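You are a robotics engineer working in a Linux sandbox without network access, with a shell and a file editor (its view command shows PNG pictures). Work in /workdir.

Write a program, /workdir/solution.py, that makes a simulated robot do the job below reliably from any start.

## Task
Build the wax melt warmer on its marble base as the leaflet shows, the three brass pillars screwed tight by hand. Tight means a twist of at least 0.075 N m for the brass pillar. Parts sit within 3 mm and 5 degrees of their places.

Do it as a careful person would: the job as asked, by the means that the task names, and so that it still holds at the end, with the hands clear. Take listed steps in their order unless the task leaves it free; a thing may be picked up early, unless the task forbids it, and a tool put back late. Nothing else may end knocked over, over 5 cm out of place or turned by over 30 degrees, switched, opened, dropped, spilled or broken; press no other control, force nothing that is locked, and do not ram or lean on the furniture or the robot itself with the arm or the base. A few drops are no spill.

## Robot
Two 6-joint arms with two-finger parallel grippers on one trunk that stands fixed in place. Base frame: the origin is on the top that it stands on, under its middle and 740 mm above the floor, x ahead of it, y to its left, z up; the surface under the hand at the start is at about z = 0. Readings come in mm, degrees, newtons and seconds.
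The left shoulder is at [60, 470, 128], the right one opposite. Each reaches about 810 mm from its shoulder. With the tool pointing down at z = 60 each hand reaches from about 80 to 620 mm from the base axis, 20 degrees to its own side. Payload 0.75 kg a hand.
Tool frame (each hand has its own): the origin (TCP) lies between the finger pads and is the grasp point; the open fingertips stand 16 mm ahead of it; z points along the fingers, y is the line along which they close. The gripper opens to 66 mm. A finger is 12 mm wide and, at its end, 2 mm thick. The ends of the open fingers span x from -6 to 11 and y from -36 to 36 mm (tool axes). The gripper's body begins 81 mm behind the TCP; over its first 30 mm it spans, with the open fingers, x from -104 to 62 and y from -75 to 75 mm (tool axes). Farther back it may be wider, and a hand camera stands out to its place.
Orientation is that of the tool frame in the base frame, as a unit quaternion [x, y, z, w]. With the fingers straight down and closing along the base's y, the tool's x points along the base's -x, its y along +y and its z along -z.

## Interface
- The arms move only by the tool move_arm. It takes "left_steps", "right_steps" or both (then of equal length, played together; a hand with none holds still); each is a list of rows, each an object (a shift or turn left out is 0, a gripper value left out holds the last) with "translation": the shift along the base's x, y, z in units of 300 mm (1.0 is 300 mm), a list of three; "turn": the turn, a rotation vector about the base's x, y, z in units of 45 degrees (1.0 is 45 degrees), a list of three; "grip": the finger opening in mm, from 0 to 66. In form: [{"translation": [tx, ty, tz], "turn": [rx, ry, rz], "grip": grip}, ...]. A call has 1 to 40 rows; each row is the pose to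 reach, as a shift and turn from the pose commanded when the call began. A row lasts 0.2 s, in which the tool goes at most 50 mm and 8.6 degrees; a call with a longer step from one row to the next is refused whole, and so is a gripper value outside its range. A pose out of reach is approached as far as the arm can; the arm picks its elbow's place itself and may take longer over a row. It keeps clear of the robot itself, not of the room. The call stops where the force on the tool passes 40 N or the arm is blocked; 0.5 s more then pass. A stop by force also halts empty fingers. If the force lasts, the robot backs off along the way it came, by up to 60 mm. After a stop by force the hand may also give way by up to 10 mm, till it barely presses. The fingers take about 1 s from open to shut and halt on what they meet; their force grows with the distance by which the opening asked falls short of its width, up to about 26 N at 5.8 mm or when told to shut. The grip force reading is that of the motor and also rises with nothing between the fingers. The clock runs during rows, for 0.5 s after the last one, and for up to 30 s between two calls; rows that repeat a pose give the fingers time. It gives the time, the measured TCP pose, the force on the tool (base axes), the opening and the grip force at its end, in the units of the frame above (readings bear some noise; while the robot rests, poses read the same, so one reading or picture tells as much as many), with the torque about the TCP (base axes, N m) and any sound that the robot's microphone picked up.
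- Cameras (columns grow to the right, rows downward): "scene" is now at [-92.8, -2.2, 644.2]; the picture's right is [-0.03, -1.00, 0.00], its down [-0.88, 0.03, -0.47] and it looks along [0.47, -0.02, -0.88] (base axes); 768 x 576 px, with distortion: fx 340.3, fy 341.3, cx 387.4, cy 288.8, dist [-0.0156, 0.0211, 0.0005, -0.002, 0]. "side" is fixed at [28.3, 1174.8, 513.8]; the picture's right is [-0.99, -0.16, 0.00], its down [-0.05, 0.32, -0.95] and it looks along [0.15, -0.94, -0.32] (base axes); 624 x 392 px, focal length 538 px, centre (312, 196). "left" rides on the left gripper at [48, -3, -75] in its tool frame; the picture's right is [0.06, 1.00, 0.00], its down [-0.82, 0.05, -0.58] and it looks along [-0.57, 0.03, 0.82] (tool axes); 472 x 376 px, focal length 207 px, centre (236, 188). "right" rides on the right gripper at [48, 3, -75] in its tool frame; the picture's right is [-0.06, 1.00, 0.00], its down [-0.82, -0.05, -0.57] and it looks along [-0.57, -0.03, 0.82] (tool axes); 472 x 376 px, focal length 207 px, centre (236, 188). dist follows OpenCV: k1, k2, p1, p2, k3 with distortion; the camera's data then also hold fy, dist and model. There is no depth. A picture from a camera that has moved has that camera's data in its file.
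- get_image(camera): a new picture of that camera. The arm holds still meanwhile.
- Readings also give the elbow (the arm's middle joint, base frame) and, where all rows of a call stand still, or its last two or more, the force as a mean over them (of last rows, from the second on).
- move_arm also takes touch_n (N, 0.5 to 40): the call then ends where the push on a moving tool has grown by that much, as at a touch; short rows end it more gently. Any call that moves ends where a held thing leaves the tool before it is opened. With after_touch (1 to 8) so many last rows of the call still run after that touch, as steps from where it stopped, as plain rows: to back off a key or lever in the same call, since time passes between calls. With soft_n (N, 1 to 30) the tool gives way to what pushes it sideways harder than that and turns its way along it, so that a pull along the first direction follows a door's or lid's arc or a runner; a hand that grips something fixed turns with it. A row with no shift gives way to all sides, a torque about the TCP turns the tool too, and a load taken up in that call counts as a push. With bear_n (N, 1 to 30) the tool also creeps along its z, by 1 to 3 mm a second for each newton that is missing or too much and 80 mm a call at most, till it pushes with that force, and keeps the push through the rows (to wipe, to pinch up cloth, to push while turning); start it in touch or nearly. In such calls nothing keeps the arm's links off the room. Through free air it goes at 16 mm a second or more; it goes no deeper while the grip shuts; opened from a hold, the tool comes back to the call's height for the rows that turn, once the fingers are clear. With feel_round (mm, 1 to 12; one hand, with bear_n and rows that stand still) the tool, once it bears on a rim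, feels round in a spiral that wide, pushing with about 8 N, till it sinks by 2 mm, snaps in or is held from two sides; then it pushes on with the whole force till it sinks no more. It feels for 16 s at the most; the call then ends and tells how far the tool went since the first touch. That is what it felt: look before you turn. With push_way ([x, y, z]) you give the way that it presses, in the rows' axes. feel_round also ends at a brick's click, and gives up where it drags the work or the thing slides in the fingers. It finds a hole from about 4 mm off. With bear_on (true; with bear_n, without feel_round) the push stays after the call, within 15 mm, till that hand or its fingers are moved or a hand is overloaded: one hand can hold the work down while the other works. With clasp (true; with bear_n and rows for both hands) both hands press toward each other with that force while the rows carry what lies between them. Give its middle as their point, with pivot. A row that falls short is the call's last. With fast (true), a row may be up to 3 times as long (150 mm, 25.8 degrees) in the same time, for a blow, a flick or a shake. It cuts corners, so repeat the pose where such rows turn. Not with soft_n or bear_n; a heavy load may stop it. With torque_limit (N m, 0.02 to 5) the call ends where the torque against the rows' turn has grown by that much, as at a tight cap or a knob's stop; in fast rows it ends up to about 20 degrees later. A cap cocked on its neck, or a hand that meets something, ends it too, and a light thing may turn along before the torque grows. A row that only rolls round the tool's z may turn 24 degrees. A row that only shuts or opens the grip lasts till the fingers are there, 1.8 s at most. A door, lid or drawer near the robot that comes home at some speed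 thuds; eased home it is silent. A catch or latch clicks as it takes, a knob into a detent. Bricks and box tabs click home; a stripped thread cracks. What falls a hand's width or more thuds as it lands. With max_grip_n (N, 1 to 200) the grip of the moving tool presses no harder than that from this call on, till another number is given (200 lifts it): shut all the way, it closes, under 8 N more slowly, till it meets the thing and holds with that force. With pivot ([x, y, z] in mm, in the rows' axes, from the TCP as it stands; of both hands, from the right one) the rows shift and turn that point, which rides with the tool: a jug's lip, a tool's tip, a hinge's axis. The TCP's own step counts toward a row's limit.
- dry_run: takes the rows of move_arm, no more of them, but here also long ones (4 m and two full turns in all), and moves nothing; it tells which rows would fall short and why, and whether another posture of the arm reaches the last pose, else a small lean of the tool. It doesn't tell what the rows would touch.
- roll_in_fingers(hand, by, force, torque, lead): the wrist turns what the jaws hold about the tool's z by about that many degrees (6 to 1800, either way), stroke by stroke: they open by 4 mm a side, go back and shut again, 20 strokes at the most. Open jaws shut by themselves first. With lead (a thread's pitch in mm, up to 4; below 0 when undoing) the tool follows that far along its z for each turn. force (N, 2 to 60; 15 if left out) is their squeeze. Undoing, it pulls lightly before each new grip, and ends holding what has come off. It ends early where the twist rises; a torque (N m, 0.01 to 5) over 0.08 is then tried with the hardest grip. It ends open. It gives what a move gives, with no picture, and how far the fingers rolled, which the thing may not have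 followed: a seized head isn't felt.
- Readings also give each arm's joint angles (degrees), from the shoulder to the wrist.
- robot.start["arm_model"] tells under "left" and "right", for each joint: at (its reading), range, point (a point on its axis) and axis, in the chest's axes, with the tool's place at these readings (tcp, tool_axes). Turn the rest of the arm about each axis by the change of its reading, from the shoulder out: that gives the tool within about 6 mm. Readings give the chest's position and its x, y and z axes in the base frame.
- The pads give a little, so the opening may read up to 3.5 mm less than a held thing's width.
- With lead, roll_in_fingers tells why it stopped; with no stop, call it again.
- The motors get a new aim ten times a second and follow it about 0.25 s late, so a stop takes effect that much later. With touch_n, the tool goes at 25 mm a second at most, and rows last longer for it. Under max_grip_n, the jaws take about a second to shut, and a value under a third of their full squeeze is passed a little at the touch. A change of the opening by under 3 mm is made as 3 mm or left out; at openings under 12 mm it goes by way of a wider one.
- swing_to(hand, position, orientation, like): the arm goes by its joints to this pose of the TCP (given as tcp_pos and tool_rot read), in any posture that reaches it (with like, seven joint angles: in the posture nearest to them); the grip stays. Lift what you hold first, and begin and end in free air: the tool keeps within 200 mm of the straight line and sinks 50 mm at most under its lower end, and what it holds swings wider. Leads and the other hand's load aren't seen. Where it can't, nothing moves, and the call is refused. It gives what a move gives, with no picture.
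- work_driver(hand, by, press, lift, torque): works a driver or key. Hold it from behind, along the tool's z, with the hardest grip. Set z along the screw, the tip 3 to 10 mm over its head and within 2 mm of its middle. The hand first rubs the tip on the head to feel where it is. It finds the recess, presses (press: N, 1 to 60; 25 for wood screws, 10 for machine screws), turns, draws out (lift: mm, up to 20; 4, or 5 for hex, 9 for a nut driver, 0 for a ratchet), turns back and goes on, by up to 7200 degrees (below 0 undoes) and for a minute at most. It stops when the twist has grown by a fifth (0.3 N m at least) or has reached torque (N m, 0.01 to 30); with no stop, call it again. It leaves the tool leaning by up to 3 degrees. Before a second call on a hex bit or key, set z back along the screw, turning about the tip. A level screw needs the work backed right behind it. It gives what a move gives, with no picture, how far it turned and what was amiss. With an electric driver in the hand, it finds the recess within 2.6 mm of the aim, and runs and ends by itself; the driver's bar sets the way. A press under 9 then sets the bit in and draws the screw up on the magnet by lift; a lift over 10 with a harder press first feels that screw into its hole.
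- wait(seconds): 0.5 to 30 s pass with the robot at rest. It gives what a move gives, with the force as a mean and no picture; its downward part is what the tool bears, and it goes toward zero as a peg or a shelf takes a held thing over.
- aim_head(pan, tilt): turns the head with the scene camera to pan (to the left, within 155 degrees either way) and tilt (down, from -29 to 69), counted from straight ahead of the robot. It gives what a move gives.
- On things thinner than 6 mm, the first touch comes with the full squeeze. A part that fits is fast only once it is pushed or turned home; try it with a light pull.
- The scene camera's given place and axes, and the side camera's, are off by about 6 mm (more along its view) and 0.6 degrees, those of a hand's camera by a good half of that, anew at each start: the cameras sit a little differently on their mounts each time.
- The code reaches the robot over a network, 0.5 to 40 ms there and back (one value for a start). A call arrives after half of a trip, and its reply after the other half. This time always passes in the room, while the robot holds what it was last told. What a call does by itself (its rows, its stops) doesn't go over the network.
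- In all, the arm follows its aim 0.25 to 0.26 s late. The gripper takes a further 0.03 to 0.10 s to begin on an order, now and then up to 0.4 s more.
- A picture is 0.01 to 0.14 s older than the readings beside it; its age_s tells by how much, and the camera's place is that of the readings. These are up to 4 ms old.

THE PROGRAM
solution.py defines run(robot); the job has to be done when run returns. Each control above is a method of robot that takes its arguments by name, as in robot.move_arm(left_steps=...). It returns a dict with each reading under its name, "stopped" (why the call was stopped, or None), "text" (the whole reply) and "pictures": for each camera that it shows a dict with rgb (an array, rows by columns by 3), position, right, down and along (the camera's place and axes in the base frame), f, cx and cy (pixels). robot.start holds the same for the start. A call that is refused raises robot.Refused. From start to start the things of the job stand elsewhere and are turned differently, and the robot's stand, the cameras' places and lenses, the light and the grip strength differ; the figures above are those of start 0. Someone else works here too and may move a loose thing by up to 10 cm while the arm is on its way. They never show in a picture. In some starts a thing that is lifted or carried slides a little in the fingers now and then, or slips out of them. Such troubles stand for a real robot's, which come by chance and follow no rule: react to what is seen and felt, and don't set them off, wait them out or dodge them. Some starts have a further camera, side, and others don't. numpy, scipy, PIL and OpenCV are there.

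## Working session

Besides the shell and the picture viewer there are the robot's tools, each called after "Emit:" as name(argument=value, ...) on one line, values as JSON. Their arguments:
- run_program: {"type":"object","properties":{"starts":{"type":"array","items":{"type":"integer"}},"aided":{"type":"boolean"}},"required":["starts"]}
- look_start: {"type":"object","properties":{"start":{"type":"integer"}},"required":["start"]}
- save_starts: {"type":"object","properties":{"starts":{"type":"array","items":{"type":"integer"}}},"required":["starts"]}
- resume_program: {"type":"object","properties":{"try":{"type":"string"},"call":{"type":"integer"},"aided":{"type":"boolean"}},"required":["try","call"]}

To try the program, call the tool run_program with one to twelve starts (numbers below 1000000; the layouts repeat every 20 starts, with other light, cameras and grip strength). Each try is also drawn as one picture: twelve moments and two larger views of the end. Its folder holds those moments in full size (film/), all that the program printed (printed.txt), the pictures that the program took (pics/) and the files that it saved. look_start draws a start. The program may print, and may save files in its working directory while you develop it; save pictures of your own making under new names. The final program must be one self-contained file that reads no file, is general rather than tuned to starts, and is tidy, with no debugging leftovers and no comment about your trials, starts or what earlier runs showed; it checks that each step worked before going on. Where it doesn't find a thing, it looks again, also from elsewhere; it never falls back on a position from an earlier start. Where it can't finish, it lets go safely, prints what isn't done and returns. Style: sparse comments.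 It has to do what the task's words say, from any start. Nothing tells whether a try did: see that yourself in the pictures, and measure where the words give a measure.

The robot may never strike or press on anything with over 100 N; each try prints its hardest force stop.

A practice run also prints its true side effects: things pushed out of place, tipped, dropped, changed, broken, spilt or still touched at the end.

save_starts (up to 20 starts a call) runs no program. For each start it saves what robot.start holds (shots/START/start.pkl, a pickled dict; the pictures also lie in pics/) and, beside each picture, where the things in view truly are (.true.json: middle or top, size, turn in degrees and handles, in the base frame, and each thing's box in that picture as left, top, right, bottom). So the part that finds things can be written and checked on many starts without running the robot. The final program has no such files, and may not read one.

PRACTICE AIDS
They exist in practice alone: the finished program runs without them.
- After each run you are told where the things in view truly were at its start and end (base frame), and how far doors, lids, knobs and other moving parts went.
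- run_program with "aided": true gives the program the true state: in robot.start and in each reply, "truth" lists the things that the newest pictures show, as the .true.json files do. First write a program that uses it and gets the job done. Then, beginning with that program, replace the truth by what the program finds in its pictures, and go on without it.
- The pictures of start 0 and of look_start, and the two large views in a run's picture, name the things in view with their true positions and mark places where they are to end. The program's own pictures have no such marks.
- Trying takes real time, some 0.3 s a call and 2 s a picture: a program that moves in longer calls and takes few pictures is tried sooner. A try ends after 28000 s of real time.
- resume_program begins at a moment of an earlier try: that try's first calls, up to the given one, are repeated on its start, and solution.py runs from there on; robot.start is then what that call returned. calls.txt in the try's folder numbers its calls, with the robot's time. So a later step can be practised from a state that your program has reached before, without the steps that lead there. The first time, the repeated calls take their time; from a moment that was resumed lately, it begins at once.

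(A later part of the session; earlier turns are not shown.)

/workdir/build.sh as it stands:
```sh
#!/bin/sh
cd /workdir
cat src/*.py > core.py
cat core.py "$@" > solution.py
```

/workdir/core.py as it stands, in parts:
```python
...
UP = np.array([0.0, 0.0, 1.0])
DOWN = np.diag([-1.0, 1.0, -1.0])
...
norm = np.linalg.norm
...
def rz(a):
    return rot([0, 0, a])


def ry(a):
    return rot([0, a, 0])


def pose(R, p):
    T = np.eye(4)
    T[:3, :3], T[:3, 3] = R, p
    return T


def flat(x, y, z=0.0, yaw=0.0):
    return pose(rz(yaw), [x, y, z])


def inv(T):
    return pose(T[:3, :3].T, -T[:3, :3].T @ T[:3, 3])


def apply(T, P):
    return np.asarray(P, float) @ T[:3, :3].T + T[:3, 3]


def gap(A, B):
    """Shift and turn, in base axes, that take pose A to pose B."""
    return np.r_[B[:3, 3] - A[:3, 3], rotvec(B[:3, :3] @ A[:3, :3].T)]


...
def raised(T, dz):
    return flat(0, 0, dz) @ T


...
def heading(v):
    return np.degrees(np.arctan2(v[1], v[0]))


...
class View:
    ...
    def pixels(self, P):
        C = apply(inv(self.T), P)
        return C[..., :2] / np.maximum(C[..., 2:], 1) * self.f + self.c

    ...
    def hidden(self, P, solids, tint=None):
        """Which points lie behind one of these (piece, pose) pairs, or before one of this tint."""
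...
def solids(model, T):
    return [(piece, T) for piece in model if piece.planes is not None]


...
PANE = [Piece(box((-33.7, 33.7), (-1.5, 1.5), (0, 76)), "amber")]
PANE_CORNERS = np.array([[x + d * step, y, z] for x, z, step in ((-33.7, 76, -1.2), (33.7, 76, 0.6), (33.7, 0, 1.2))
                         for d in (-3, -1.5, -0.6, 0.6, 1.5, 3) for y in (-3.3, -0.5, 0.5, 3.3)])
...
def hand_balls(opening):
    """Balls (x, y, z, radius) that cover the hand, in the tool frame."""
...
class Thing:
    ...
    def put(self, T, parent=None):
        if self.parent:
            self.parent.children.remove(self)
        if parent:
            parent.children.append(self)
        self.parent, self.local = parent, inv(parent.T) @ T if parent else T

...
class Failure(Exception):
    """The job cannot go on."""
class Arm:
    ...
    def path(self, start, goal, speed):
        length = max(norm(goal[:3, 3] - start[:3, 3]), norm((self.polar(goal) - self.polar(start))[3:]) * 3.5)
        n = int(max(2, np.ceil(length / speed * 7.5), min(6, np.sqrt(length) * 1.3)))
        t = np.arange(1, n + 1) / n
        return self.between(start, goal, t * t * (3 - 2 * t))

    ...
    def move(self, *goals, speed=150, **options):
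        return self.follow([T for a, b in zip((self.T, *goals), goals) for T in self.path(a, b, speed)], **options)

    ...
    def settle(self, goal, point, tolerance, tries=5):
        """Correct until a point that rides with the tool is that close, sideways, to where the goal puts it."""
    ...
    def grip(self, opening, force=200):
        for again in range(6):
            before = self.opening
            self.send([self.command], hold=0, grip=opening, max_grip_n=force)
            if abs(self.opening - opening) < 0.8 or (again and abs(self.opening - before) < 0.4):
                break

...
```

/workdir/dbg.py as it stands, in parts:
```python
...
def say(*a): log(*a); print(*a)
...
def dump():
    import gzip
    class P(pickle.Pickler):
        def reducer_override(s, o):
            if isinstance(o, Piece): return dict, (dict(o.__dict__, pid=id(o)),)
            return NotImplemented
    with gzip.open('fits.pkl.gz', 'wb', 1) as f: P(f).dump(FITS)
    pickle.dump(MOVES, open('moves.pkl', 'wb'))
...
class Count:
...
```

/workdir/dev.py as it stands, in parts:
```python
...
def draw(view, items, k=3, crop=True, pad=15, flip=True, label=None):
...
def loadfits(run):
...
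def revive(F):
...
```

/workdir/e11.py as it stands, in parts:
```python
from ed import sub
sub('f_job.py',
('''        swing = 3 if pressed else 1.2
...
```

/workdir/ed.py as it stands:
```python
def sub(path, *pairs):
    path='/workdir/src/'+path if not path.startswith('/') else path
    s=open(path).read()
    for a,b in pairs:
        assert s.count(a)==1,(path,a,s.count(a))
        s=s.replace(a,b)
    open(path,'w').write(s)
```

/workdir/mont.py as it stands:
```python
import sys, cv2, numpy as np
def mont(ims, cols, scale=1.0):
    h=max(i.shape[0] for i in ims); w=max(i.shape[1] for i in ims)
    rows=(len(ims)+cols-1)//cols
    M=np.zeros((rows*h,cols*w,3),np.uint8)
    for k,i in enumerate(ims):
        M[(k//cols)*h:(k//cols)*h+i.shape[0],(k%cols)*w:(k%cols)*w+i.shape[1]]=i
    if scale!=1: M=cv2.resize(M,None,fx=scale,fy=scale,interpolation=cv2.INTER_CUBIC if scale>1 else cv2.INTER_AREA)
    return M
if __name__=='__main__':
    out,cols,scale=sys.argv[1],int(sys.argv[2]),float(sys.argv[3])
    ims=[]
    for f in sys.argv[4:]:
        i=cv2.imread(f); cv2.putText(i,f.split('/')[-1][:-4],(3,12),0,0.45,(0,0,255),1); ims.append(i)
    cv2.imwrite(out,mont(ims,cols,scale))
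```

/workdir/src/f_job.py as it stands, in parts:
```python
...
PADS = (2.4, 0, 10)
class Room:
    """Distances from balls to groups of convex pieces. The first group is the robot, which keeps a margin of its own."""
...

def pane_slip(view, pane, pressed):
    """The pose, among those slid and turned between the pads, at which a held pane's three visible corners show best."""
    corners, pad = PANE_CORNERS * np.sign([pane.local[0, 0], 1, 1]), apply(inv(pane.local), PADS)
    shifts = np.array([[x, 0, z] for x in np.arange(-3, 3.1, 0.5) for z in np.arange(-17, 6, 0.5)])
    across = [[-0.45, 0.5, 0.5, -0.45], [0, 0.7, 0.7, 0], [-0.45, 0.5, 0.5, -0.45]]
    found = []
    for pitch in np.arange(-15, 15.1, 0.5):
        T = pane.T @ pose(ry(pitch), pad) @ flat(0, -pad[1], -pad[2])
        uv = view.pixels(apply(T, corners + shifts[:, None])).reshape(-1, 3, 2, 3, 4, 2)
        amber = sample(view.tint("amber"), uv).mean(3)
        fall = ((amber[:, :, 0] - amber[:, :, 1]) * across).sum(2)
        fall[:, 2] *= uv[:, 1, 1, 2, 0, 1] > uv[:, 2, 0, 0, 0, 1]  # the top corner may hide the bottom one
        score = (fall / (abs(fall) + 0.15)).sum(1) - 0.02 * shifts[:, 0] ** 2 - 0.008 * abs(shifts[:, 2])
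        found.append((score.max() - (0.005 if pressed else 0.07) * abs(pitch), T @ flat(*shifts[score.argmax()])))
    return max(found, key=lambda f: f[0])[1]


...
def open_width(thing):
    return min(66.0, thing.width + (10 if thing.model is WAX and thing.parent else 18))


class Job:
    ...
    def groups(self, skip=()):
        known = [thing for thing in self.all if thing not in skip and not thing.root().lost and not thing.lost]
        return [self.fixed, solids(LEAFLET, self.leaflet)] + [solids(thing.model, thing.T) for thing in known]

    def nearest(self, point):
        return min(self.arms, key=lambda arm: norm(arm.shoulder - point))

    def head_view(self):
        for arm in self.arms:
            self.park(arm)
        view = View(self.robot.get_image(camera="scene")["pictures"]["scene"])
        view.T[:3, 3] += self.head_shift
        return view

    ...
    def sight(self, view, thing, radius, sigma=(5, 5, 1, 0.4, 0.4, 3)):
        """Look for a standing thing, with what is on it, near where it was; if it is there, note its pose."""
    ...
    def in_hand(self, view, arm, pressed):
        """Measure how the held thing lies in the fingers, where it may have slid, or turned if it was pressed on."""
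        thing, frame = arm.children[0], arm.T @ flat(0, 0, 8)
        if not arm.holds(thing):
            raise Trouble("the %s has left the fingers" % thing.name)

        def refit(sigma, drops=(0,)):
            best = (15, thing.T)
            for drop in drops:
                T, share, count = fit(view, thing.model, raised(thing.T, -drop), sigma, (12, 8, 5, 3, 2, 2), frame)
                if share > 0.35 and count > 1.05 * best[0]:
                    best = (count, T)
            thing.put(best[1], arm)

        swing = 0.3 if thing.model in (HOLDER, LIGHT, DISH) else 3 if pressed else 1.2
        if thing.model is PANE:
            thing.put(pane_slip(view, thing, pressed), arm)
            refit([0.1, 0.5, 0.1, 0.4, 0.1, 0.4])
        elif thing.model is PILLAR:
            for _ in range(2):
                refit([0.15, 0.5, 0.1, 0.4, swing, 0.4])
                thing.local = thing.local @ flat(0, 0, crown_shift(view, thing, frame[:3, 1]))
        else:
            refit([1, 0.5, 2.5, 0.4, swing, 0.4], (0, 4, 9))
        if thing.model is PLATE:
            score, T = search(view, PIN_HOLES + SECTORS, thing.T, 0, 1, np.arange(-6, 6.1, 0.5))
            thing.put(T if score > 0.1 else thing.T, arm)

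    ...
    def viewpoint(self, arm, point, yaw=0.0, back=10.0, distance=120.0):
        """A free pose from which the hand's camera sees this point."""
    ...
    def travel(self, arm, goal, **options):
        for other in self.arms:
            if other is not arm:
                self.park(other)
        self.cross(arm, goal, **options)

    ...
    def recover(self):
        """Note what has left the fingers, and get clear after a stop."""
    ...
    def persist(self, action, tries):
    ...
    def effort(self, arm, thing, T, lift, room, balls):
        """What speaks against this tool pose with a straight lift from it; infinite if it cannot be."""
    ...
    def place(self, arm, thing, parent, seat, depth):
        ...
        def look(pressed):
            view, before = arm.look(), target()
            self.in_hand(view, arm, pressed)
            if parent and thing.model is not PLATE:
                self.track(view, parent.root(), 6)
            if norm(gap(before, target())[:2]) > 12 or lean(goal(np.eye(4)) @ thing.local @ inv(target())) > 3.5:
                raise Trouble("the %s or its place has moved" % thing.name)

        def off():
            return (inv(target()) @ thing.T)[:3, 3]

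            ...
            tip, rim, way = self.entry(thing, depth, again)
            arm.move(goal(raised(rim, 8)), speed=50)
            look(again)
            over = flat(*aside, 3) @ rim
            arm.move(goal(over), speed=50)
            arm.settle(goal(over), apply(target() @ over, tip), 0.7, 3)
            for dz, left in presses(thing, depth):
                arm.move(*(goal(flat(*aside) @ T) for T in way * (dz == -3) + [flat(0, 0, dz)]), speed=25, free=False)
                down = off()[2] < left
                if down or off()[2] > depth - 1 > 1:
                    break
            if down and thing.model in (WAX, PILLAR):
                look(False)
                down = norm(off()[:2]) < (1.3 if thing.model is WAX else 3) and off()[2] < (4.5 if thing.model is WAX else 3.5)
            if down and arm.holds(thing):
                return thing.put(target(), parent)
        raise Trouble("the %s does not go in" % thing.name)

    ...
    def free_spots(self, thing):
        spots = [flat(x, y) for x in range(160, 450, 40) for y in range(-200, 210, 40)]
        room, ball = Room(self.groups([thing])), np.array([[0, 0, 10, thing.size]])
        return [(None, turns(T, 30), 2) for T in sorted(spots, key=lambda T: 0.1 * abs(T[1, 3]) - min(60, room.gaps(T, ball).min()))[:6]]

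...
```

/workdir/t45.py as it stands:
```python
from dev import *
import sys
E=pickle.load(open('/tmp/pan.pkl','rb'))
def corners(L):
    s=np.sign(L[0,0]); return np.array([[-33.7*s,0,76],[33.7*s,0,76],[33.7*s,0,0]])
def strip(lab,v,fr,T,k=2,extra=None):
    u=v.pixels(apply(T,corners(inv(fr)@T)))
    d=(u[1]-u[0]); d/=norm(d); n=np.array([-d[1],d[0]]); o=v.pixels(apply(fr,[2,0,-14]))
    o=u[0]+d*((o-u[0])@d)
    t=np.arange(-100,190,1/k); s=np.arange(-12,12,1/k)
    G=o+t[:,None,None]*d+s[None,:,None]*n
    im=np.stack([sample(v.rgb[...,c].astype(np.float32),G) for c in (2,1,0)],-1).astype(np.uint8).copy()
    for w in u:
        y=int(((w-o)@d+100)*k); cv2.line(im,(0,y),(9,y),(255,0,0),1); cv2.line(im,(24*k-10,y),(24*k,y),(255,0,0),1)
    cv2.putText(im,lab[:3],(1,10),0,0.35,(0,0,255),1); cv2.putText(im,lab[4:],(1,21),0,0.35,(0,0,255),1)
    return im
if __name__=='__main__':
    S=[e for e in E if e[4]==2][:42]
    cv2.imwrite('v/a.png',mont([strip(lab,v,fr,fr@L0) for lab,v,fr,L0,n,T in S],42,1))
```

```bash
cd /workdir && cat t46.py | head -50
```

```text
from t45 import *
import sys
def pane_slip(view, T, pad, side, pressed):
    """The pose, among those slid and turned between the pads, at which a held pane's three visible corners show best."""
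    corners = np.array([[side * (x + d * step), y, z] for x, z, step in ((-33.7, 76, -1.2), (33.7, 76, 0.6), (33.7, 0, 1.2))
                        for d in (-3, -1.5, -0.6, 0.6, 1.5, 3) for y in (-Y, -0.5, 0.5, Y)])
    shifts = np.array([[x, 0, z] for x in np.arange(-3, 3.1, 0.5) for z in np.arange(-12, 6, 0.5)])
    best = (-9, T)
    for pitch in np.arange(-20, 20, 0.5):
        turned = T @ pose(ry(pitch), pad) @ flat(0, -pad[1], -pad[2])
        uv = view.pixels(apply(turned, corners + shifts[:, None])).reshape(-1, 3, 2, 3, 4, 2)
        fall = -np.diff(sample(view.tint("amber"), uv).mean(3), axis=2)[:, :, 0]
        fall = (fall * [[-W, 0.5, 0.5, -W], [0, G, G, 0], [-W, 0.5, 0.5, -W]]).sum(2)
        fall[:, 2] *= uv[:, 1, 1, 2, 0, 1] > uv[:, 2, 0, 0, 0, 1]
        score = (fall / (abs(fall) + 0.15)).sum(1) - 0.02 * shifts[:, 0] ** 2 - (0.005 if pressed else 0.04) * abs(pitch) - 0.008 * abs(shifts[:, 2])
        i = score.argmax()
        if score[i] > best[0]: best = (score[i], turned @ flat(*shifts[i]), fall[i])
    return best
W,Y,G=map(float,sys.argv[1:4])
if __name__=='__main__':
    R=[]
    for lab,v,fr,L0,n,T in E:
        if n==1: L=L0
        s=np.sign(L0[0,0])
        t=time.time(); r=pane_slip(v,fr@L,apply(inv(L),[2.4,0,2]),s,n>2)
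        T=fit(v,PANE,r[1],[0.1,0.5,0.1,0.4,0.1,0.4],(5,3,2,2),fr)[0]
        L=inv(fr)@T; g=gap(flat(0,0,52),inv(L0)@L@flat(0,0,52))*[s,s,1,s,s,1]
        print(lab,n,'%.1f %.1f %.1f'%tuple(g[[0,2,4]]),'(%.1f)'%(-s*apply(inv(L0),[2.4,0,2])[0]) if n==1 else '')
        R.append(T)
    pickle.dump(R,open('/tmp/panr.pkl','wb'))
```

```bash
cd /workdir && cat > e12.py <<'EOF'
from ed import sub
sub('f_job.py',
('''def pane_slip(view, pane, pressed):
    """The pose, among those slid and turned between the pads, at which a held pane's three visible corners show best."""
''','''def pane_slip(view, pane, pressed, others):
    """The pose, among those slid and turned between the pads, at which a held pane's visible corners show best."""
'''),
('''    found = []
    for pitch in np.arange(-15, 15.1, 0.5):
''','''    found, open_sight = [], not view.hidden(apply(pane.T, corners[-24:]), others).any()
    for pitch in np.arange(-15, 15.1, 0.5):
'''),
('''        fall[:, 2] *= uv[:, 1, 1, 2, 0, 1] > uv[:, 2, 0, 0, 0, 1]  # the top corner may hide the bottom one
''','''        fall[:, 2] *= open_sight & (uv[:, 1, 1, 2, 0, 1] > uv[:, 2, 0, 0, 0, 1])  # the top corner may hide the bottom one
'''),
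('''pane_slip(view, thing, pressed), arm)''','''pane_slip(view, thing, pressed, sum(self.groups([thing]), [])), arm)'''),
('''                down = off()[2] < left
''','''                down = off()[2] < left and norm(off()[:2]) < 4
'''))
EOF
python3 e12.py && ./build.sh dbg.py && cat > t55.py <<'EOF'
from dev import *
import os,types
out=[]
for r in sorted(glob.glob('runs/02[89]*')+glob.glob('runs/030*')):
    F=loadfits(os.path.basename(r)); n=0; prev=None
    for i,e in enumerate(F):
        if e['name']=='amber pane' and e['who']=='in_hand':
            nxt=F[i+1]
            others=solids(nxt['model'],nxt['T']) if nxt['name']=='marble base' else []
            out.append(dict(run=os.path.basename(r),i=i,view=e['view'],frame=e['frame'],T=e['T'],others=others,first=F[i-1]['name']!='marble base' or F[i-2]['who']!='in_hand'))
pickle.dump(out,open('panes.pkl','wb'))
for e in out:
    c=PANE_CORNERS*np.sign([(inv(e['frame'])@e['T'])[0,0],1,1])
    h=e['view'].hidden(apply(e['T'],c[-24:]),e['others']).sum()
    if h: print(e['run'],e['i'],e['first'],h,end=' | ')
print(len(out))
EOF
python3 t55.py
```

```text
028_start31 105 True 6 | 028_start31 112 True 3 | 028_start33 90 False 6 | 028_start33 102 True 15 | 028_start33 104 False 6 | 028_start35 95 False 6 | 028_start36 111 True 3 | 028_start36 113 False 2 | 028_start38 140 True 6 | 029_start10 143 True 4 | 029_start10 145 False 3 | 029_start11 134 True 10 | 029_start11 136 False 6 | 029_start11 143 True 6 | 029_start13 114 True 6 | 029_start13 116 False 12 | 029_start13 132 True 18 | 029_start13 134 False 8 | 029_start14 168 True 10 | 029_start14 170 False 6 | 029_start15 132 False 6 | 029_start16 135 True 5 | 029_start17 126 True 3 | 029_start19 136 True 5 | 029_start19 138 False 5 | 029_start34 138 True 6 | 029_start40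 140 True 3 | 029_start41 141 True 6 | 029_start42 199 False 6 | 030_start46 131 True 7 | 030_start46 133 False 6 | 030_start47 119 True 17 | 030_start47 121 False 6 | 030_start47 128 True 3 | 030_start47 130 False 12 | 030_start48 122 True 3 | 030_start49 115 True 2 | 030_start49 117 False 23 | 030_start49 124 True 24 | 030_start49 126 False 18 | 030_start51 143 True 17 | 030_start51 145 False 6 | 030_start52 143 True 2 | 030_start53 129 True 6 | 030_start53 131 False 6 | 030_start54 125 False 6 | 030_start54 143 True 6 | 203
```

```bash
cd /workdir && python3 - <<'EOF'
from ed import sub
sub('f_job.py',('not view.hidden(apply(pane.T, corners[-24:]), others).any()','view.hidden(apply(pane.T, corners[-24:]), others).mean() < 0.5'))
EOF
./build.sh dbg.py; cat > t56.py <<'EOF'
from dev import *
import types
E=pickle.load(open('panes.pkl','rb'))
ims=[]
for k,e in enumerate(E):
    c=PANE_CORNERS*np.sign([(inv(e['frame'])@e['T'])[0,0],1,1])
    if e['view'].hidden(apply(e['T'],c[-24:]),e['others']).mean()>=0.5:
        p=E[k if e['first'] else k-1]; arm=e['frame']@flat(0,0,-8); L=inv(p['frame']@flat(0,0,-8))@p['T']
        pane=types.SimpleNamespace(T=arm@L,local=L)
        a=pane_slip(e['view'],pane,False,[]); b=pane_slip(e['view'],pane,False,e['others'])
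        print(e['run'],e['i'],e['first'],gap(np.eye(4),inv(pane.T)@a)[[0,2,4]],gap(np.eye(4),inv(pane.T)@b)[[0,2,4]])
        ims.append(draw(e['view'],[(PANE,b)],k=2,pad=25,label=e['run'][4:]))
cv2.imwrite('v/a.png',mont(ims,9,1))
EOF
python3 t56.py
```

```text
028_start33 102 True [-0.01  0.    0.  ] [-1.92 -1.03  1.  ]
029_start13 116 False [-0.01 -0.    0.  ] [-0.01 -0.    0.  ]
029_start13 132 True [-0.01  0.    0.  ] [-0.01  0.    0.  ]
030_start47 119 True [0. 0. 0.] [0. 0. 0.]
030_start47 130 False [-0.01 -0.5   0.  ] [-0.01 -0.5   0.  ]
030_start49 117 False [-6.73 -2.79  3.5 ] [-0.5 -0.5  0. ]
030_start49 124 True [1.51 1.   0.  ] [0.51 0.5  0.  ]
030_start49 126 False [-0.95  0.    0.5 ] [0.51 0.5  0.  ]
030_start51 143 True [-0.5 -0.5  0. ] [-0.5 -0.5  0. ]
```

View /workdir/v/a.png

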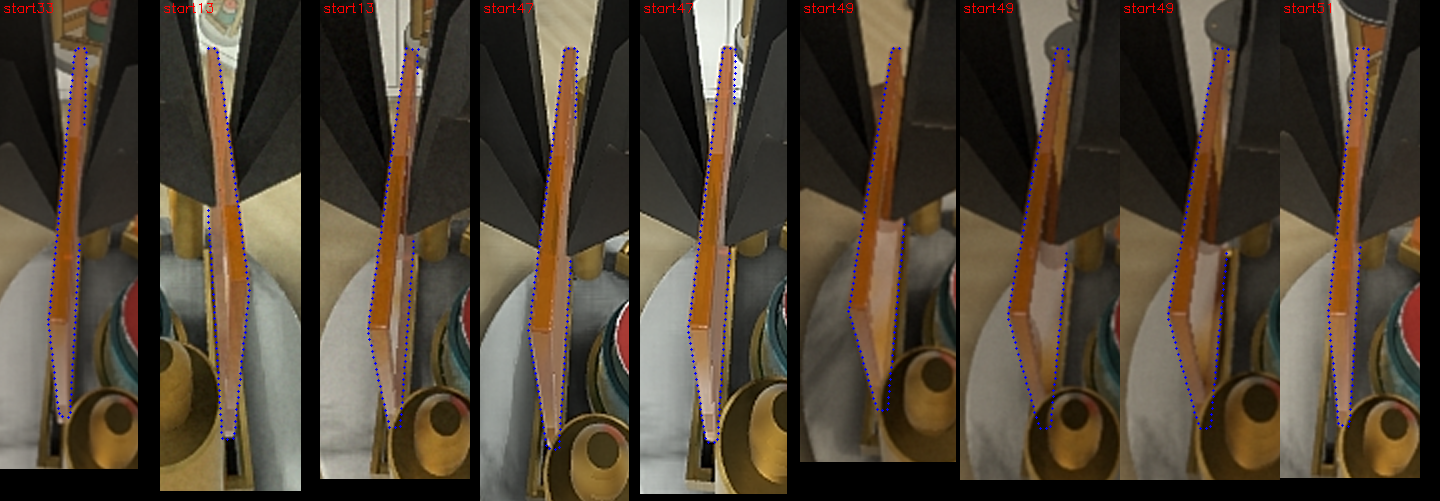

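```bash
cd /workdir && sed -i 's/others).mean() < 0.5/others).mean() < 0.7/' src/f_job.py && ./build.sh dbg.py && grep -A22 "TROUBLE t107" runs/030_start43/log.txt | cut -c1-200 | head -12; cat t27.py; python3 t27.py 030_start43 98 112; python3 t27.py 030_start43 655 666;python3 t27.py 030_start43 728 741; python3 t27.py 030_start45 134 146; grep -h "pick" runs/030_start43/log.txt | cut -c1-70
```

```text
  TROUBLE t107 c38 f26 stopped in row 8 (left hand): the held thing left the tool; the commanded pose is now the measured one 0.0 [381.  439.6  47.3]
time: 107.9
left_tcp_pos: [393.1, 436.4, 50.6]
left_tool_rot: [-0.004, 0.999, 0.003, 0.031]
left_ft_force: [0.6, -0.4, 0.6]
left_mean force: [-0.59, -0.29, -3.89]
left_wrist_torque: [0.07, 0.08, -0.01]
left_opening: 0.0
left_gripper_force: 25.5
left_joint angles: [6.1, 3.5, 0.0, 121.9, -0.8, 51.1, 7.0]
left_elbow: [137.1, 462.0, 423.9]
right_tcp_pos: [292.8, -487.4, 260.8]
from dev import *
import sys
np.set_printoptions(precision=2)
M=pickle.load(open(f'runs/{sys.argv[1]}/moves.pkl','rb'))
for i,m in enumerate(M):
    if not float(sys.argv[2])<=m['t']<=float(sys.argv[3]): continue
    a=Arm.__new__(Arm); a.bias=np.zeros(6); a.width=np.array([0.3, 1.1, 0.72, 0.15, 0.24, 0.25]); sh=np.array([60,470*(1 if m['side']=='left' else -1),128.])
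    c=m['commands'][-1]; q=m['q']; mid,half=a.band(q)
    print(i,'t%.0f'%m['t'],m['who'],'dc',(c-m['c0'])[[1,2,4]],'dq',(q-m['q0'])[[1,2,4]],'lead',(c-q-mid)[[1,2,4]],'h%.2f'%half[1],fk(sh,q+m['offset'])[:3,3].round(1),len(m['commands']),m['force'][2],m['opening'])
14 t98 move dc [ 27.23  11.74 -38.07] dq [ 26.32  11.53 -37.51] lead [ 0.64  0.2  -0.32] h0.88 [384.7 439.6  68. ] 13 1.9 66.0
15 t100 move dc [-2.37  0.97 -0.47] dq [-0.68  1.   -0.61] lead [-1.07  0.17 -0.17] h0.87 [381.1 438.   67.4] 2 -0.8 66.0
16 t103 move dc [ 6.68  3.3  -8.26] dq [ 4.92  3.25 -8.  ] lead [ 0.73  0.22 -0.44] h0.89 [380.7 439.3  25.9] 10 2.8 66.0
17 t104 g dc [0. 0. 0.] dq [ 0.    0.12 -0.19] lead [ 0.73  0.09 -0.25] h0.89 [380.5 439.4  25.4] 1 13.3 44.9
18 t105 g dc [0. 0. 0.] dq [ 0.01 -0.01 -0.01] lead [ 0.72  0.1  -0.24] h0.89 [380.6 439.4  25.4] 1 12.3 44.9
19 t108 move dc [-4.47 -2.28  4.54] dq [-2.8  -1.49  4.06] lead [-0.97 -0.68  0.24] h0.88 [381.  439.6  47.3] 6 0.6 0.0
20 t109 _r dc [0. 0. 0.] dq [-0.03  0.04 -0.06] lead [ 0.72  0.06 -0.18] h0.88 [381.  440.   47.3] 1 1.3 10.1
21 t111 move dc [-5.92 -4.31  8.04] dq [-4.75 -3.87  7.94] lead [-0.49 -0.38 -0.09] h0.86 [382.4 440.8  91.2] 6 -4.1 10.1
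232 t655 move dc [ 0.98 -1.73  0.82] dq [ 1.   -1.14  0.46] lead [ 0.51 -0.56  0.  ] h0.70 [ 151.9 -232.    57.2] 3 -0.3 65.5
233 t658 move dc [ 3.09  2.29 -4.22] dq [ 3.32  1.42 -3.81] lead [ 0.32  0.31 -0.41] h0.72 [ 153.  -232.    39.2] 5 2.4 65.5
234 t660 move dc [ 2.61  1.21 -3.29] dq [ 2.69  1.22 -3.2 ] lead [ 0.26  0.3  -0.5 ] h0.73 [ 152.5 -232.6   24.5] 6 2.7 65.5
235 t661 g dc [0. 0. 0.] dq [-0.09  0.12 -0.18] lead [ 0.34  0.17 -0.32] h0.73 [ 153.2 -232.7   24.5] 1 5.4 55.4
236 t662 g dc [0. 0. 0.] dq [ 0.01 -0.01  0.  ] lead [ 0.33  0.18 -0.32] h0.73 [ 153.1 -232.6   24.5] 1 5.8 55.4
237 t664 move dc [-5.45 -2.42  5.1 ] dq [-4.26 -1.56  4.56] lead [-0.89 -0.68  0.22] h0.71 [ 152.8 -232.2   46.6] 6 1.0 0.0
238 t665 _r dc [0. 0. 0.] dq [0. 0. 0.] lead [ 0.3   0.18 -0.32] h0.71 [ 152.8 -232.2   46.6] 1 1.0 10.1
258 t728 move dc [ 3.12  1.09 -4.08] dq [ 3.26  0.96 -4.04] lead [ 0.55  0.22 -0.41] h0.82 [ 339.9 -252.4   46.2] 6 3.0 66.0
259 t730 move dc [-1.66  0.16 -0.11] dq [-0.12  0.21 -0.13] lead [-0.99  0.17 -0.39] h0.82 [ 338.9 -252.6   45.9] 2 -2.6 66.0
260 t732 move dc [ 4.45  1.32 -4.05] dq [ 2.88  1.32 -4.04] lead [ 0.6   0.17 -0.4 ] h0.83 [ 337.8 -252.    26.8] 7 1.6 66.0
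261 t734 g dc [0. 0. 0.] dq [ 0.02  0.14 -0.29] lead [ 0.58  0.02 -0.11] h0.83 [ 337.5 -251.4   26.4] 1 5.4 58.8
262 t734 g dc [0. 0. 0.] dq [0. 0. 0.] lead [ 0.58  0.02 -0.11] h0.83 [ 337.5 -251.4   26.4] 1 5.2 58.8
263 t736 move dc [-4.92 -2.15  4.8 ] dq [-3.24 -1.54  4.87] lead [-1.13 -0.59 -0.18] h0.82 [ 338.  -252.6   47.8] 6 -4.9 58.8
264 t739 move dc [ 39.34 -84.73  46.29] dq [-12.43 -14.83  27.02] lead [ 50.53 -70.49  19.08] h0.76 [ 336.9 -252.8  177.8] 26 0.8 0.0
265 t740 _r dc [0. 0. 0.] dq [ 0.01  0.   -0.  ] lead [-1.25 -0.59 -0.18] h0.76 [ 336.9 -252.8  177.8] 1 1.3 10.1
29 t136 g dc [0. 0. 0.] dq [0.24 0.07 0.14] lead [ 0.78  0.04 -0.3 ] h1.14 [513.2 314.5  22.6] 1 1.7 37.0
30 t136 g dc [0. 0. 0.] dq [-0. -0. -0.] lead [ 0.78  0.04 -0.29] h1.14 [513.2 314.5  22.6] 1 2.3 37.0
31 t138 move dc [-3.85 -2.14  3.54] dq [-1.85 -1.1   2.78] lead [-1.23 -1.    0.47] h1.14 [512.9 314.9  43.3] 6 -3.5 37.0
32 t145 move dc [ 1.5  -7.67  7.5 ] dq [-0.7  -7.94  7.87] lead [ 0.99 -0.72  0.1 ] h1.14 [291.2  34.9  88.7] 27 1.3 16.2
33 t146 _r dc [0. 0. 0.] dq [-0.    0.03 -0.08] lead [-1.21 -1.03  0.55] h1.14 [291.3  34.8  88.6] 1 0.6 26.3
 pick t128 c50 f29 l teal holder tilt 0 open 45.1 [ 0.4  0.   0.3 -0.1
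 pick t160 c67 f42 l night light tilt 0 open 37.0 [-0.9 -0.   1.4  0. 
 pick t194 c86 f55 l brass pillar tilt 30 open 13.0 [ 0.3  0.3 -0.6 -0
 pick t302 c153 f77 r brass pillar tilt 22 open 13.0 [ 0.4 -0.2 -0.1  
 pick t419 c225 f100 r brass pillar tilt 8 open 13.0 [ 1.  -0.2  1.   
 pick t536 c295 f121 l amber pane tilt 8 open 1.9 [-0.3  0.2 -0.8 -0.2
 pick t577 c313 f130 l amber pane tilt 8 open 1.9 [ 0.5  0.1 -0.6 -0.1
 pick t612 c330 f145 l amber pane tilt 8 open 1.9 [ 1.   0.6  0.4 -0.6
 pick t700 c369 f169 r top plate tilt 30 open 55.4 [-0.6 -0.2 -0.1  0.
 pick t736 c388 f180 r melt dish tilt 22 open 58.8 [ 0.3 -0.1 -0.4  0.
 pick t759 c401 f183 r melt dish tilt 22 open 58.3 [-0.2 -0.  -0.  -0.
 pick t796 c419 f197 l wax melt tilt 0 open 31.7 [-0.2  0.  -1.1 -0.1 
```

```bash
cd /workdir && sed -n '/def effort/,/return 0.2/p' src/f_job.py | head -8; cat > exp_flip.py <<'EOF'


def tool_at(point, direction, tilt):
    R = rz(direction) @ ry(-tilt) @ DOWN
    return pose(R, point - R @ PADS)

def quarter(self, thing, sense):
    middle = UP * thing.height / 2
    centre, axis = apply(thing.T, middle), thing.T[:3, 2]
    lying = abs(axis[2]) < 0.7
    height = thing.height / 2 if lying else thing.width / 2
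    room, balls = Room(self.groups([thing])), hand_balls(open_width(thing))
    spots = [np.r_[centre[:2], height]] + [np.r_[s[1][0][:2, 3], height] for s in self.free_spots(thing)]
    def ways(arm, points, directions, tilt):
        return min(((self.effort(arm, thing, T, 22, room, balls), T) for p in points for d in directions for T in [tool_at(p, d, tilt)]), key=lambda w: w[0])
    options = []
    for arm in self.arms:
        for first, second in ((50, -40), (-40, 50)):
            ds = [heading(axis * np.sign(-first * sense))] if lying else range(0, 360, 15)
            (a, P), (b, Q) = ways(arm, [centre], ds, first), ways(arm, spots, range(0, 360, 15), second)
            options.append((a + b, arm, P, Q)); say(arm.side, first, a, b)
    cost, arm, P, Q = min(options, key=lambda o: o[0])
    if cost == np.inf: raise Failure('no way')
    self.travel(arm, raised(P, 45), grip=open_width(thing))
    if thing.T[2, 2] > 0.7:
        before = thing.T; self.sight(arm.look(), thing, 25); P = flat(*gap(before, thing.T)[:3]) @ P; say('seen', gap(before, thing.T))
    else: shot(self, arm.look(), thing, 'pre')
    arm.move(raised(P, 10), P, speed=60); arm.settle(P, apply(P, PADS), 1.0, 3)
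    arm.grip(0, thing.force); say('opening', arm.opening)
    thing.put(thing.T, arm)
    arm.move(raised(arm.T, 22), speed=50, free=False)
    self.travel(arm, raised(Q, 25))
    arm.move(raised(Q, 3), speed=50); arm.settle(raised(Q, 3), apply(raised(Q, 3), PADS), 1.0, 2)
    arm.move(raised(Q, -3), speed=25, free=False); say('put', gap(Q, arm.T), arm.reply[arm.side + '_ft_force'], arm.opening)
    T = Q @ thing.local
    thing.put(T)
    arm.grip(min(66, thing.width + 8)); arm.move(raised(arm.T, 50), speed=60)
    return arm

SHOTS = []
def shot(J, view, thing, tag):
    tr = [t for t in (J.robot.last.get('truth') or [])] if isinstance(J.robot.last.get('truth'), list) else J.robot.last.get('truth')
    SHOTS.append(dict(tag=tag, name=thing.name, rgb=view.rgb, f=view.f, c=view.c, cam=view.T.copy(), solids=[(dict(p.__dict__), T) for p, T in view.solids], model=[], T=thing.T, truth=tr))

def run(robot):
    J = Job(Count(robot))
    try:
        J.persist(J.prepare, 3)
        shot(J, J.head_view(), J.base, 'head0')
        for name in ('holder', 'light', 'dish', 'wax'):
            thing = J.things[name]
            try:
                for k in range(2):
                    arm = quarter(J, thing, -1)
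                    point = apply(thing.T, UP * thing.height / 2); say(name, k, point, thing.T[:3, 2])
                    arm = J.nearest(point)
                    for yaw in (0, 80, -80):
                        J.travel(arm, J.viewpoint(arm, point, yaw, 10, 70), grip=66); shot(J, arm.look(), thing, 'hand')
                    shot(J, J.head_view(), thing, 'head')
            except (Trouble, Failure, robot.Refused) as e:
                say('X', name, e); J.recover()
                for a in J.arms:
                    for t in list(a.children): t.put(t.T); a.grip(66)
    finally:
        pickle.dump(SHOTS, open('shots.pkl', 'wb'))
EOF
./build.sh dbg.py exp_flip.py
```

```text
    def effort(self, arm, thing, T, lift, room, balls):
        """What speaks against this tool pose with a straight lift from it; infinite if it cannot be."""
        if not (arm.reaches(T) and arm.reaches(raised(T, lift))):
            return np.inf
        gaps = np.min([room.gaps(raised(T, dz), balls) for dz in (0, 20, 40)], 0)
        if gaps.min() < (6 if thing.model is PANE else 1):
            return np.inf
        roll, far = abs(ik(arm.shoulder, T)[5]), max(0, stretch(arm.shoulder, raised(T, lift)) - 540)
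```

Emit:
run_program(starts=[3,8], aided=true)

```text
start 3: the program ran to its end; ended at 352 s after 122 calls; force stops 0; side effects: none; picture: runs/031_start3/film.png
truly, at the start (base frame, mm): marble warmer base middle [367.0, 40.0, 15.0], turned 10.0 degrees; teal tealight holder middle [390.0, 436.0, 13.0], turned 77.0 degrees; red night light middle [199.0, 130.0, 11.0], turned -129.0 degrees; amber pane middle [281.0, 202.0, 48.0], turned -89.0 degrees; amber pane middle [331.0, 203.0, 48.0], turned -89.0 degrees; amber pane middle [381.0, 204.0, 48.0], turned -89.0 degrees; black top plate middle [156.0, -229.0, 9.0], turned -171.0 degrees; white melt dish middle [345.0, -251.0, 11.0], turned -130.0 degrees; purple wax melt middle [339.0, 291.0, 10.0], turned 91.0 degrees; brass pillar middle [275.0, -125.0, 59.0], turned -91.0 degrees; brass pillar middle [325.0, -126.0, 59.0], turned -91.0 degrees; brass pillar middle [375.0, -127.0, 59.0], turned -91.0 degrees; pillar block middle [325.0, -126.0, 11.0], turned -91.0 degrees; pane stand middle [331.0, 203.0, 12.0], turned -89.0 degrees; warmer leaflet middle [600.0, 34.0, 133.0], turned -89.0 degrees; medium mould tube middle [323.0, -380.0, 40.0], turned -90.0 degrees
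truly, at the end (base frame, mm): marble warmer base middle [367.0, 40.0, 15.0], turned 10.0 degrees; teal tealight holder middle [244.0, -46.0, 23.0], turned -15.0 degrees; red night light middle [166.0, 118.0, 19.0], turned 45.0 degrees; amber pane middle [281.0, 202.0, 48.0], turned -89.0 degrees; amber pane middle [331.0, 203.0, 48.0], turned -89.0 degrees; amber pane middle [381.0, 204.0, 48.0], turned -89.0 degrees; black top plate middle [156.0, -229.0, 9.0], turned -171.0 degrees; white melt dish middle [224.0, 120.0, 11.0], turned -38.0 degrees; purple wax melt middle [351.0, 285.0, 16.0], turned -2.0 degrees; brass pillar middle [275.0, -125.0, 59.0], turned -91.0 degrees; brass pillar middle [325.0, -126.0, 59.0], turned -91.0 degrees; brass pillar middle [375.0, -127.0, 59.0], turned -91.0 degrees; medium mould tube middle [323.0, -380.0, 40.0], turned -90.0 degrees; red mould foot middle [323.0, -470.0, 10.0], turned -90.0 degrees; wide mould tube middle [228.0, -380.0, 31.0], turned -90.0 degrees; yellow mould foot middle [228.0, -470.0, 10.0], turned -90.0 degrees
left 50 7.087062066238715 0.1884717820979482
left -40 0.1849066297698616 5.471507812109401
right 50 inf 3.3418905439656674
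right -40 inf 5.724122194009654
seen [-1.   5.1 -0.6  0.   0.  -0. ]
opening 44.7
put [-0.6 -0.5 -1.2 -0.1  0.2  0. ] [-1.0, -0.4, 5.7] 44.7
holder 0 [240.1 -39.3  22. ] [ 0.3  1.  -0. ]
left 50 inf 2.922274679161037
left -40 inf 5.752632178058139
right 50 inf 3.5853115114855485
right -40 inf 5.8185528338161125
X holder no way
  TROUBLE t161 c55 f24 no way 66.0 [ 289.7 -489.8  258.1]
left 50 inf 0.08434552900597497
left -40 13.597182781912844 6.291056091884891
right 50 4.471361044514606 4.584592932086
right -40 24.217036738932723 4.121107166295513
seen [-2.1 -4.4 -0.2 -0.   0.  -0. ]
opening 37.0
put [-0.2  0.5 -1.   0.4 -0.1  0.1] [0.8, -0.2, 3.2] 37.0
light 0 [162.8 121.1  19.1] [ 0.7 -0.7 -0. ]
left 50 inf 0.0826155888409381
left -40 inf 6.9366624225222
right 50 inf 4.809495809775215
right -40 inf 4.258889172769319
X light no way
  TROUBLE t230 c78 f26 no way 65.7 [289.3 489.4 257.6]
left 50 inf 2.076515825066238
left -40 inf 6.239481471624417
right 50 6.915449923089911 0.2879128803409311
right -40 0.2786238022717996 5.078947375172733
seen [ 4.7 -3.3 -1.6  0.1 -0.  -0. ]
opening 58.9
put [-0.   0.5 -1.7 -0.1 -0.1 -0.3] [-2.6, -5.5, 0.6] 58.9
dish 0 [239.8  79.1  30.9] [ 0.5 -0.9 -0. ]
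left 50 inf 3.642384205664292
left -40 inf 8.045375072851835
right 50 inf 7.421412813388738
right -40 inf 17.307100550393272
X dish no way
  TROUBLE t293 c100 f28 no way 65.7 [289.2 490.  258.9]
left 50 7.090603338718953 1.9493444065318029
left -40 1.9179827784020764 7.029700045289399
right 50 inf 3.520079811824648
right -40 inf 7.008093745323832
seen [-5.3  1.3 -0.1  0.  -0.  -0. ]
opening 31.8
put [ 0.5 -0.7 -1.2 -0.3 -0.2 -0.1] [-3.8, 0.6, 5.3] 31.8
wax 0 [335.4 291.6  16.3] [-0.  1.  0.]
left 50 inf 1.9209471623423973
left -40 inf 7.088314593373868
right 50 inf 7.573293900349916
right -40 inf 7.93895987003886
X wax no way
  TROUBLE t352 c122 f30 no way 65.8 [288.9 489.8 257.2]

start 8: the program ran to its end; ended at 376 s after 142 calls; force stops 0; side effects: none; picture: runs/031_start8/film.png
truly, at the start (base frame, mm): marble warmer base middle [297.0, 82.0, 15.0], turned -100.0 degrees; teal tealight holder middle [277.0, 348.0, 13.0], turned -77.0 degrees; red night light middle [421.0, 7.0, 11.0], turned 119.0 degrees; amber pane middle [207.0, 248.0, 48.0], turned -93.0 degrees; amber pane middle [257.0, 246.0, 48.0], turned -93.0 degrees; amber pane middle [307.0, 244.0, 48.0], turned -93.0 degrees; black top plate middle [349.0, -219.0, 9.0], turned -92.0 degrees; white melt dish middle [484.0, -217.0, 11.0], turned -123.0 degrees; purple wax melt middle [396.0, 256.0, 10.0], turned 9.0 degrees; brass pillar middle [235.0, -56.0, 59.0], turned -93.0 degrees; brass pillar middle [285.0, -58.0, 59.0], turned -93.0 degrees; brass pillar middle [335.0, -61.0, 59.0], turned -93.0 degrees; pillar block middle [285.0, -58.0, 11.0], turned -93.0 degrees; pane stand middle [257.0, 246.0, 12.0], turned -93.0 degrees; medium mould tube middle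 [323.0, -330.0, 40.0], turned -90.0 degrees; wide mould tube middle [228.0, -330.0, 31.0], turned -90.0 degrees
truly, at the end (base frame, mm): marble warmer base middle [297.0, 82.0, 15.0], turned -100.0 degrees; teal tealight holder middle [153.0, 32.0, 23.0], turned 163.0 degrees; red night light middle [415.0, 2.0, 19.0], turned -17.0 degrees; amber pane middle [207.0, 248.0, 48.0], turned -93.0 degrees; amber pane middle [257.0, 246.0, 48.0], turned -93.0 degrees; amber pane middle [307.0, 244.0, 48.0], turned -93.0 degrees; black top plate middle [349.0, -219.0, 9.0], turned -92.0 degrees; white melt dish middle [145.0, -223.0, 11.0], turned 138.0 degrees; purple wax melt middle [398.0, 155.0, 10.0], turned -5.0 degrees; brass pillar middle [235.0, -56.0, 59.0], turned -93.0 degrees; brass pillar middle [285.0, -58.0, 59.0], turned -93.0 degrees; brass pillar middle [335.0, -61.0, 59.0], turned -93.0 degrees; red mould foot middle [323.0, -420.0, 10.0], turned -90.0 degrees; yellow mould foot middle [228.0, -420.0, 10.0], turned -90.0 degrees; medium mould tube middle [323.0, -330.0, 40.0], turned -90.0 degrees; wide mould tube middle [228.0, -330.0, 31.0], turned -90.0 degrees
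left 50 7.490449712955516 0.4643897778941667
left -40 1.2821101391436802 6.548579703600627
right 50 inf 1.0125879727743967
right -40 inf 6.885088925408437
seen [-0.1  4.2 -0.1  0.   0.   0. ]
opening 44.9
put [ 1.2 -0.5 -1.9  0.1 -0.1 -0.1] [0.5, -2.2, 1.3] 44.9
holder 0 [159.8  40.7  23. ] [ 0.3  1.  -0. ]
left 50 inf 4.263917126520553
left -40 inf 8.83149222841881
right 50 inf 0.9895508989374566
right -40 inf 7.0137760427575255
X holder no way
  TROUBLE t154 c54 f24 no way 66.0 [290.4 488.6 259.7]
left 50 19.006614646443687 4.528493004916577
left -40 8.76784210568405 5.129670437142438
right 50 16.605828394941298 0.8726600131009121
right -40 10.173469812613014 5.239519000405048
seen [ 6.4  4.6  0.1 -0.   0.   0. ]
opening 37.0
put [-0.2 -0.4 -2.6 -0.2 -0.1 -0.2] [-1.6, 1.0, 2.9] 37.0
light 0 [421.5   6.2  20.7] [ 0.3  1.  -0. ]
left 50 inf 8.704172653034796
left -40 inf 16.990378893548673
right 50 inf 0.8525923610444442
right -40 inf 7.124824326290831
X light no way
  TROUBLE t218 c79 f26 no way 66.0 [290.  488.2 259.2]
left 50 inf 2.3753683272671196
left -40 inf 21.07200452610928
right 50 6.1573244677331616 0.8930757749568816
right -40 3.0578470332784637 5.806843480162804
seen [ 7.5 -0.5  0.9  0.4 -0.5 -0. ]
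opening 59.1
put [-0.4  0.9 -2.5  0.2  0.1 -0.1] [1.3, 1.9, 5.4] 59.1
dish 0 [ 199.5 -200.1   29.9] [0.9 0.5 0. ]
left 50 inf 81.16148987866289
left -40 inf 87.14912515157276
right 50 inf 0.8583947067371329
right -40 inf 7.089858244378795
X dish no way
  TROUBLE t270 c99 f28 no way 66.0 [ 288.7 -489.3  257. ]
left 50 6.627036239667089 1.4577627401363944
left -40 1.4431687137366591 6.186611261036071
right 50 inf 3.5876364224331754
right -40 inf 5.571905736729787
seen [-5.4 -0.7  0.2  0.   0.  -0. ]
opening 31.4
put [ 0.5 -0.1 -0.4 -0.4  0.1  0.3] [-0.1, 1.4, 5.1] 31.4
wax 0 [400.4 160.3  16. ] [0.3 1.  0. ]
left 50 30.216496922737843 2.8364834266706414
left -40 23.582651493468894 6.235162348948318
right 50 27.368409749015587 4.0517030943234325
right -40 44.179765623642496 5.61533745157592
opening 31.4
put [-0.1  0.  -2.4 -0.1 -0.1 -0.1] [-2.7, 1.9, 4.1] 31.4
wax 1 [401.1 161.8  10.5] [ 0.  0. -1.]
```

```bash
cd /workdir && cat > t57.py <<'EOF'
from dev import *
import sys
ims=[]
for r in sys.argv[1:]:
    S=revive(pickle.load(open(f'runs/{r}/shots.pkl','rb')))
    for e in S:
        if e['tag']=='head0': continue
        v=e['view']; h={'teal holder':26,'night light':16,'melt dish':22,'wax melt':20}[e['name']]
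        u=v.pixels(apply(e['T'],UP*h/2)); w=60 if e['tag']!='head' else 30
        im=cv2.getRectSubPix(np.ascontiguousarray(v.rgb[...,::-1]),(2*w,2*w),tuple(map(float,u)))
        im=cv2.resize(im,(180,180),interpolation=cv2.INTER_CUBIC)
        ims.append(im if e['tag']=='head' else im[::-1,::-1].copy())
cv2.imwrite('v/a.png',mont(ims,8,1))
EOF
python3 t57.py 031_start3 031_start8
```

```text
(no output)
```

View /workdir/v/a.png

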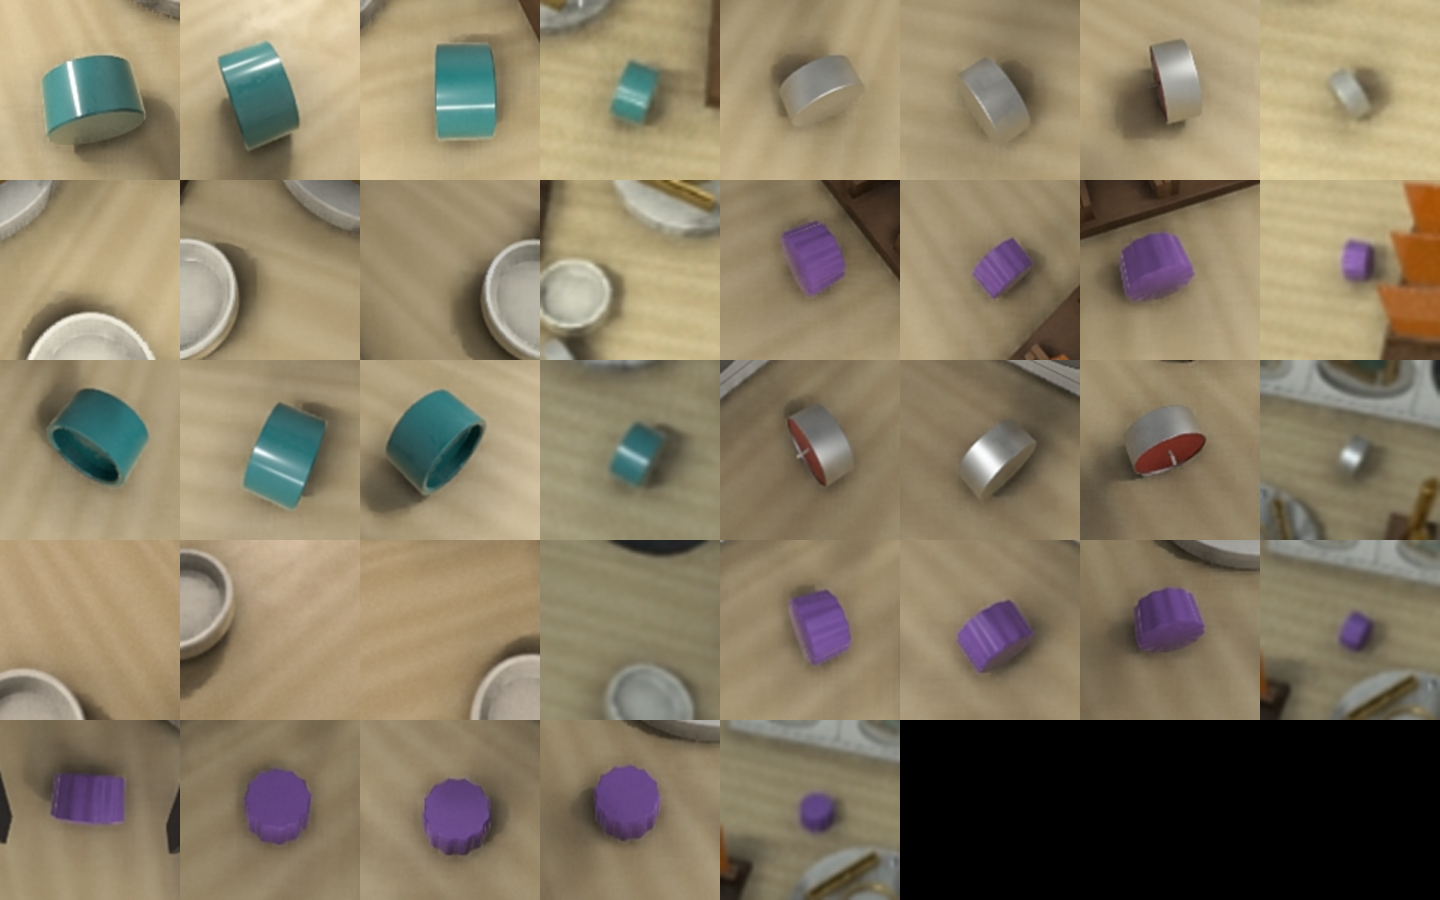

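```bash
cd /workdir && cat > t58.py <<'EOF'
from dev import *
ims=[]
def crop(v,T,h,w=36):
    u=v.pixels(apply(T,UP*h/2)); im=cv2.getRectSubPix(np.ascontiguousarray(v.rgb[...,::-1]),(2*w,2*w),tuple(map(float,u)))
    return cv2.resize(im,(230,230),interpolation=cv2.INTER_CUBIC)[::-1,::-1].copy()
S=revive(pickle.load(open('runs/031_start8/shots.pkl','rb')))
for e in S:
    if e['name']=='wax melt' and e['tag']!='head': ims.append(crop(e['view'],e['T'],20))
ims=ims[1:]
F=revive(pickle.load(open('round.pkl','rb')))
W=[e for e in F if e['name']=='wax melt' and e['who']=='sight']
for e in W[::7][:12]: ims.append(crop(e['view'],e['T'],20))
cv2.imwrite('v/a.png',mont(ims,6,1))
EOF
python3 t58.py
```

```text
(no output)
```

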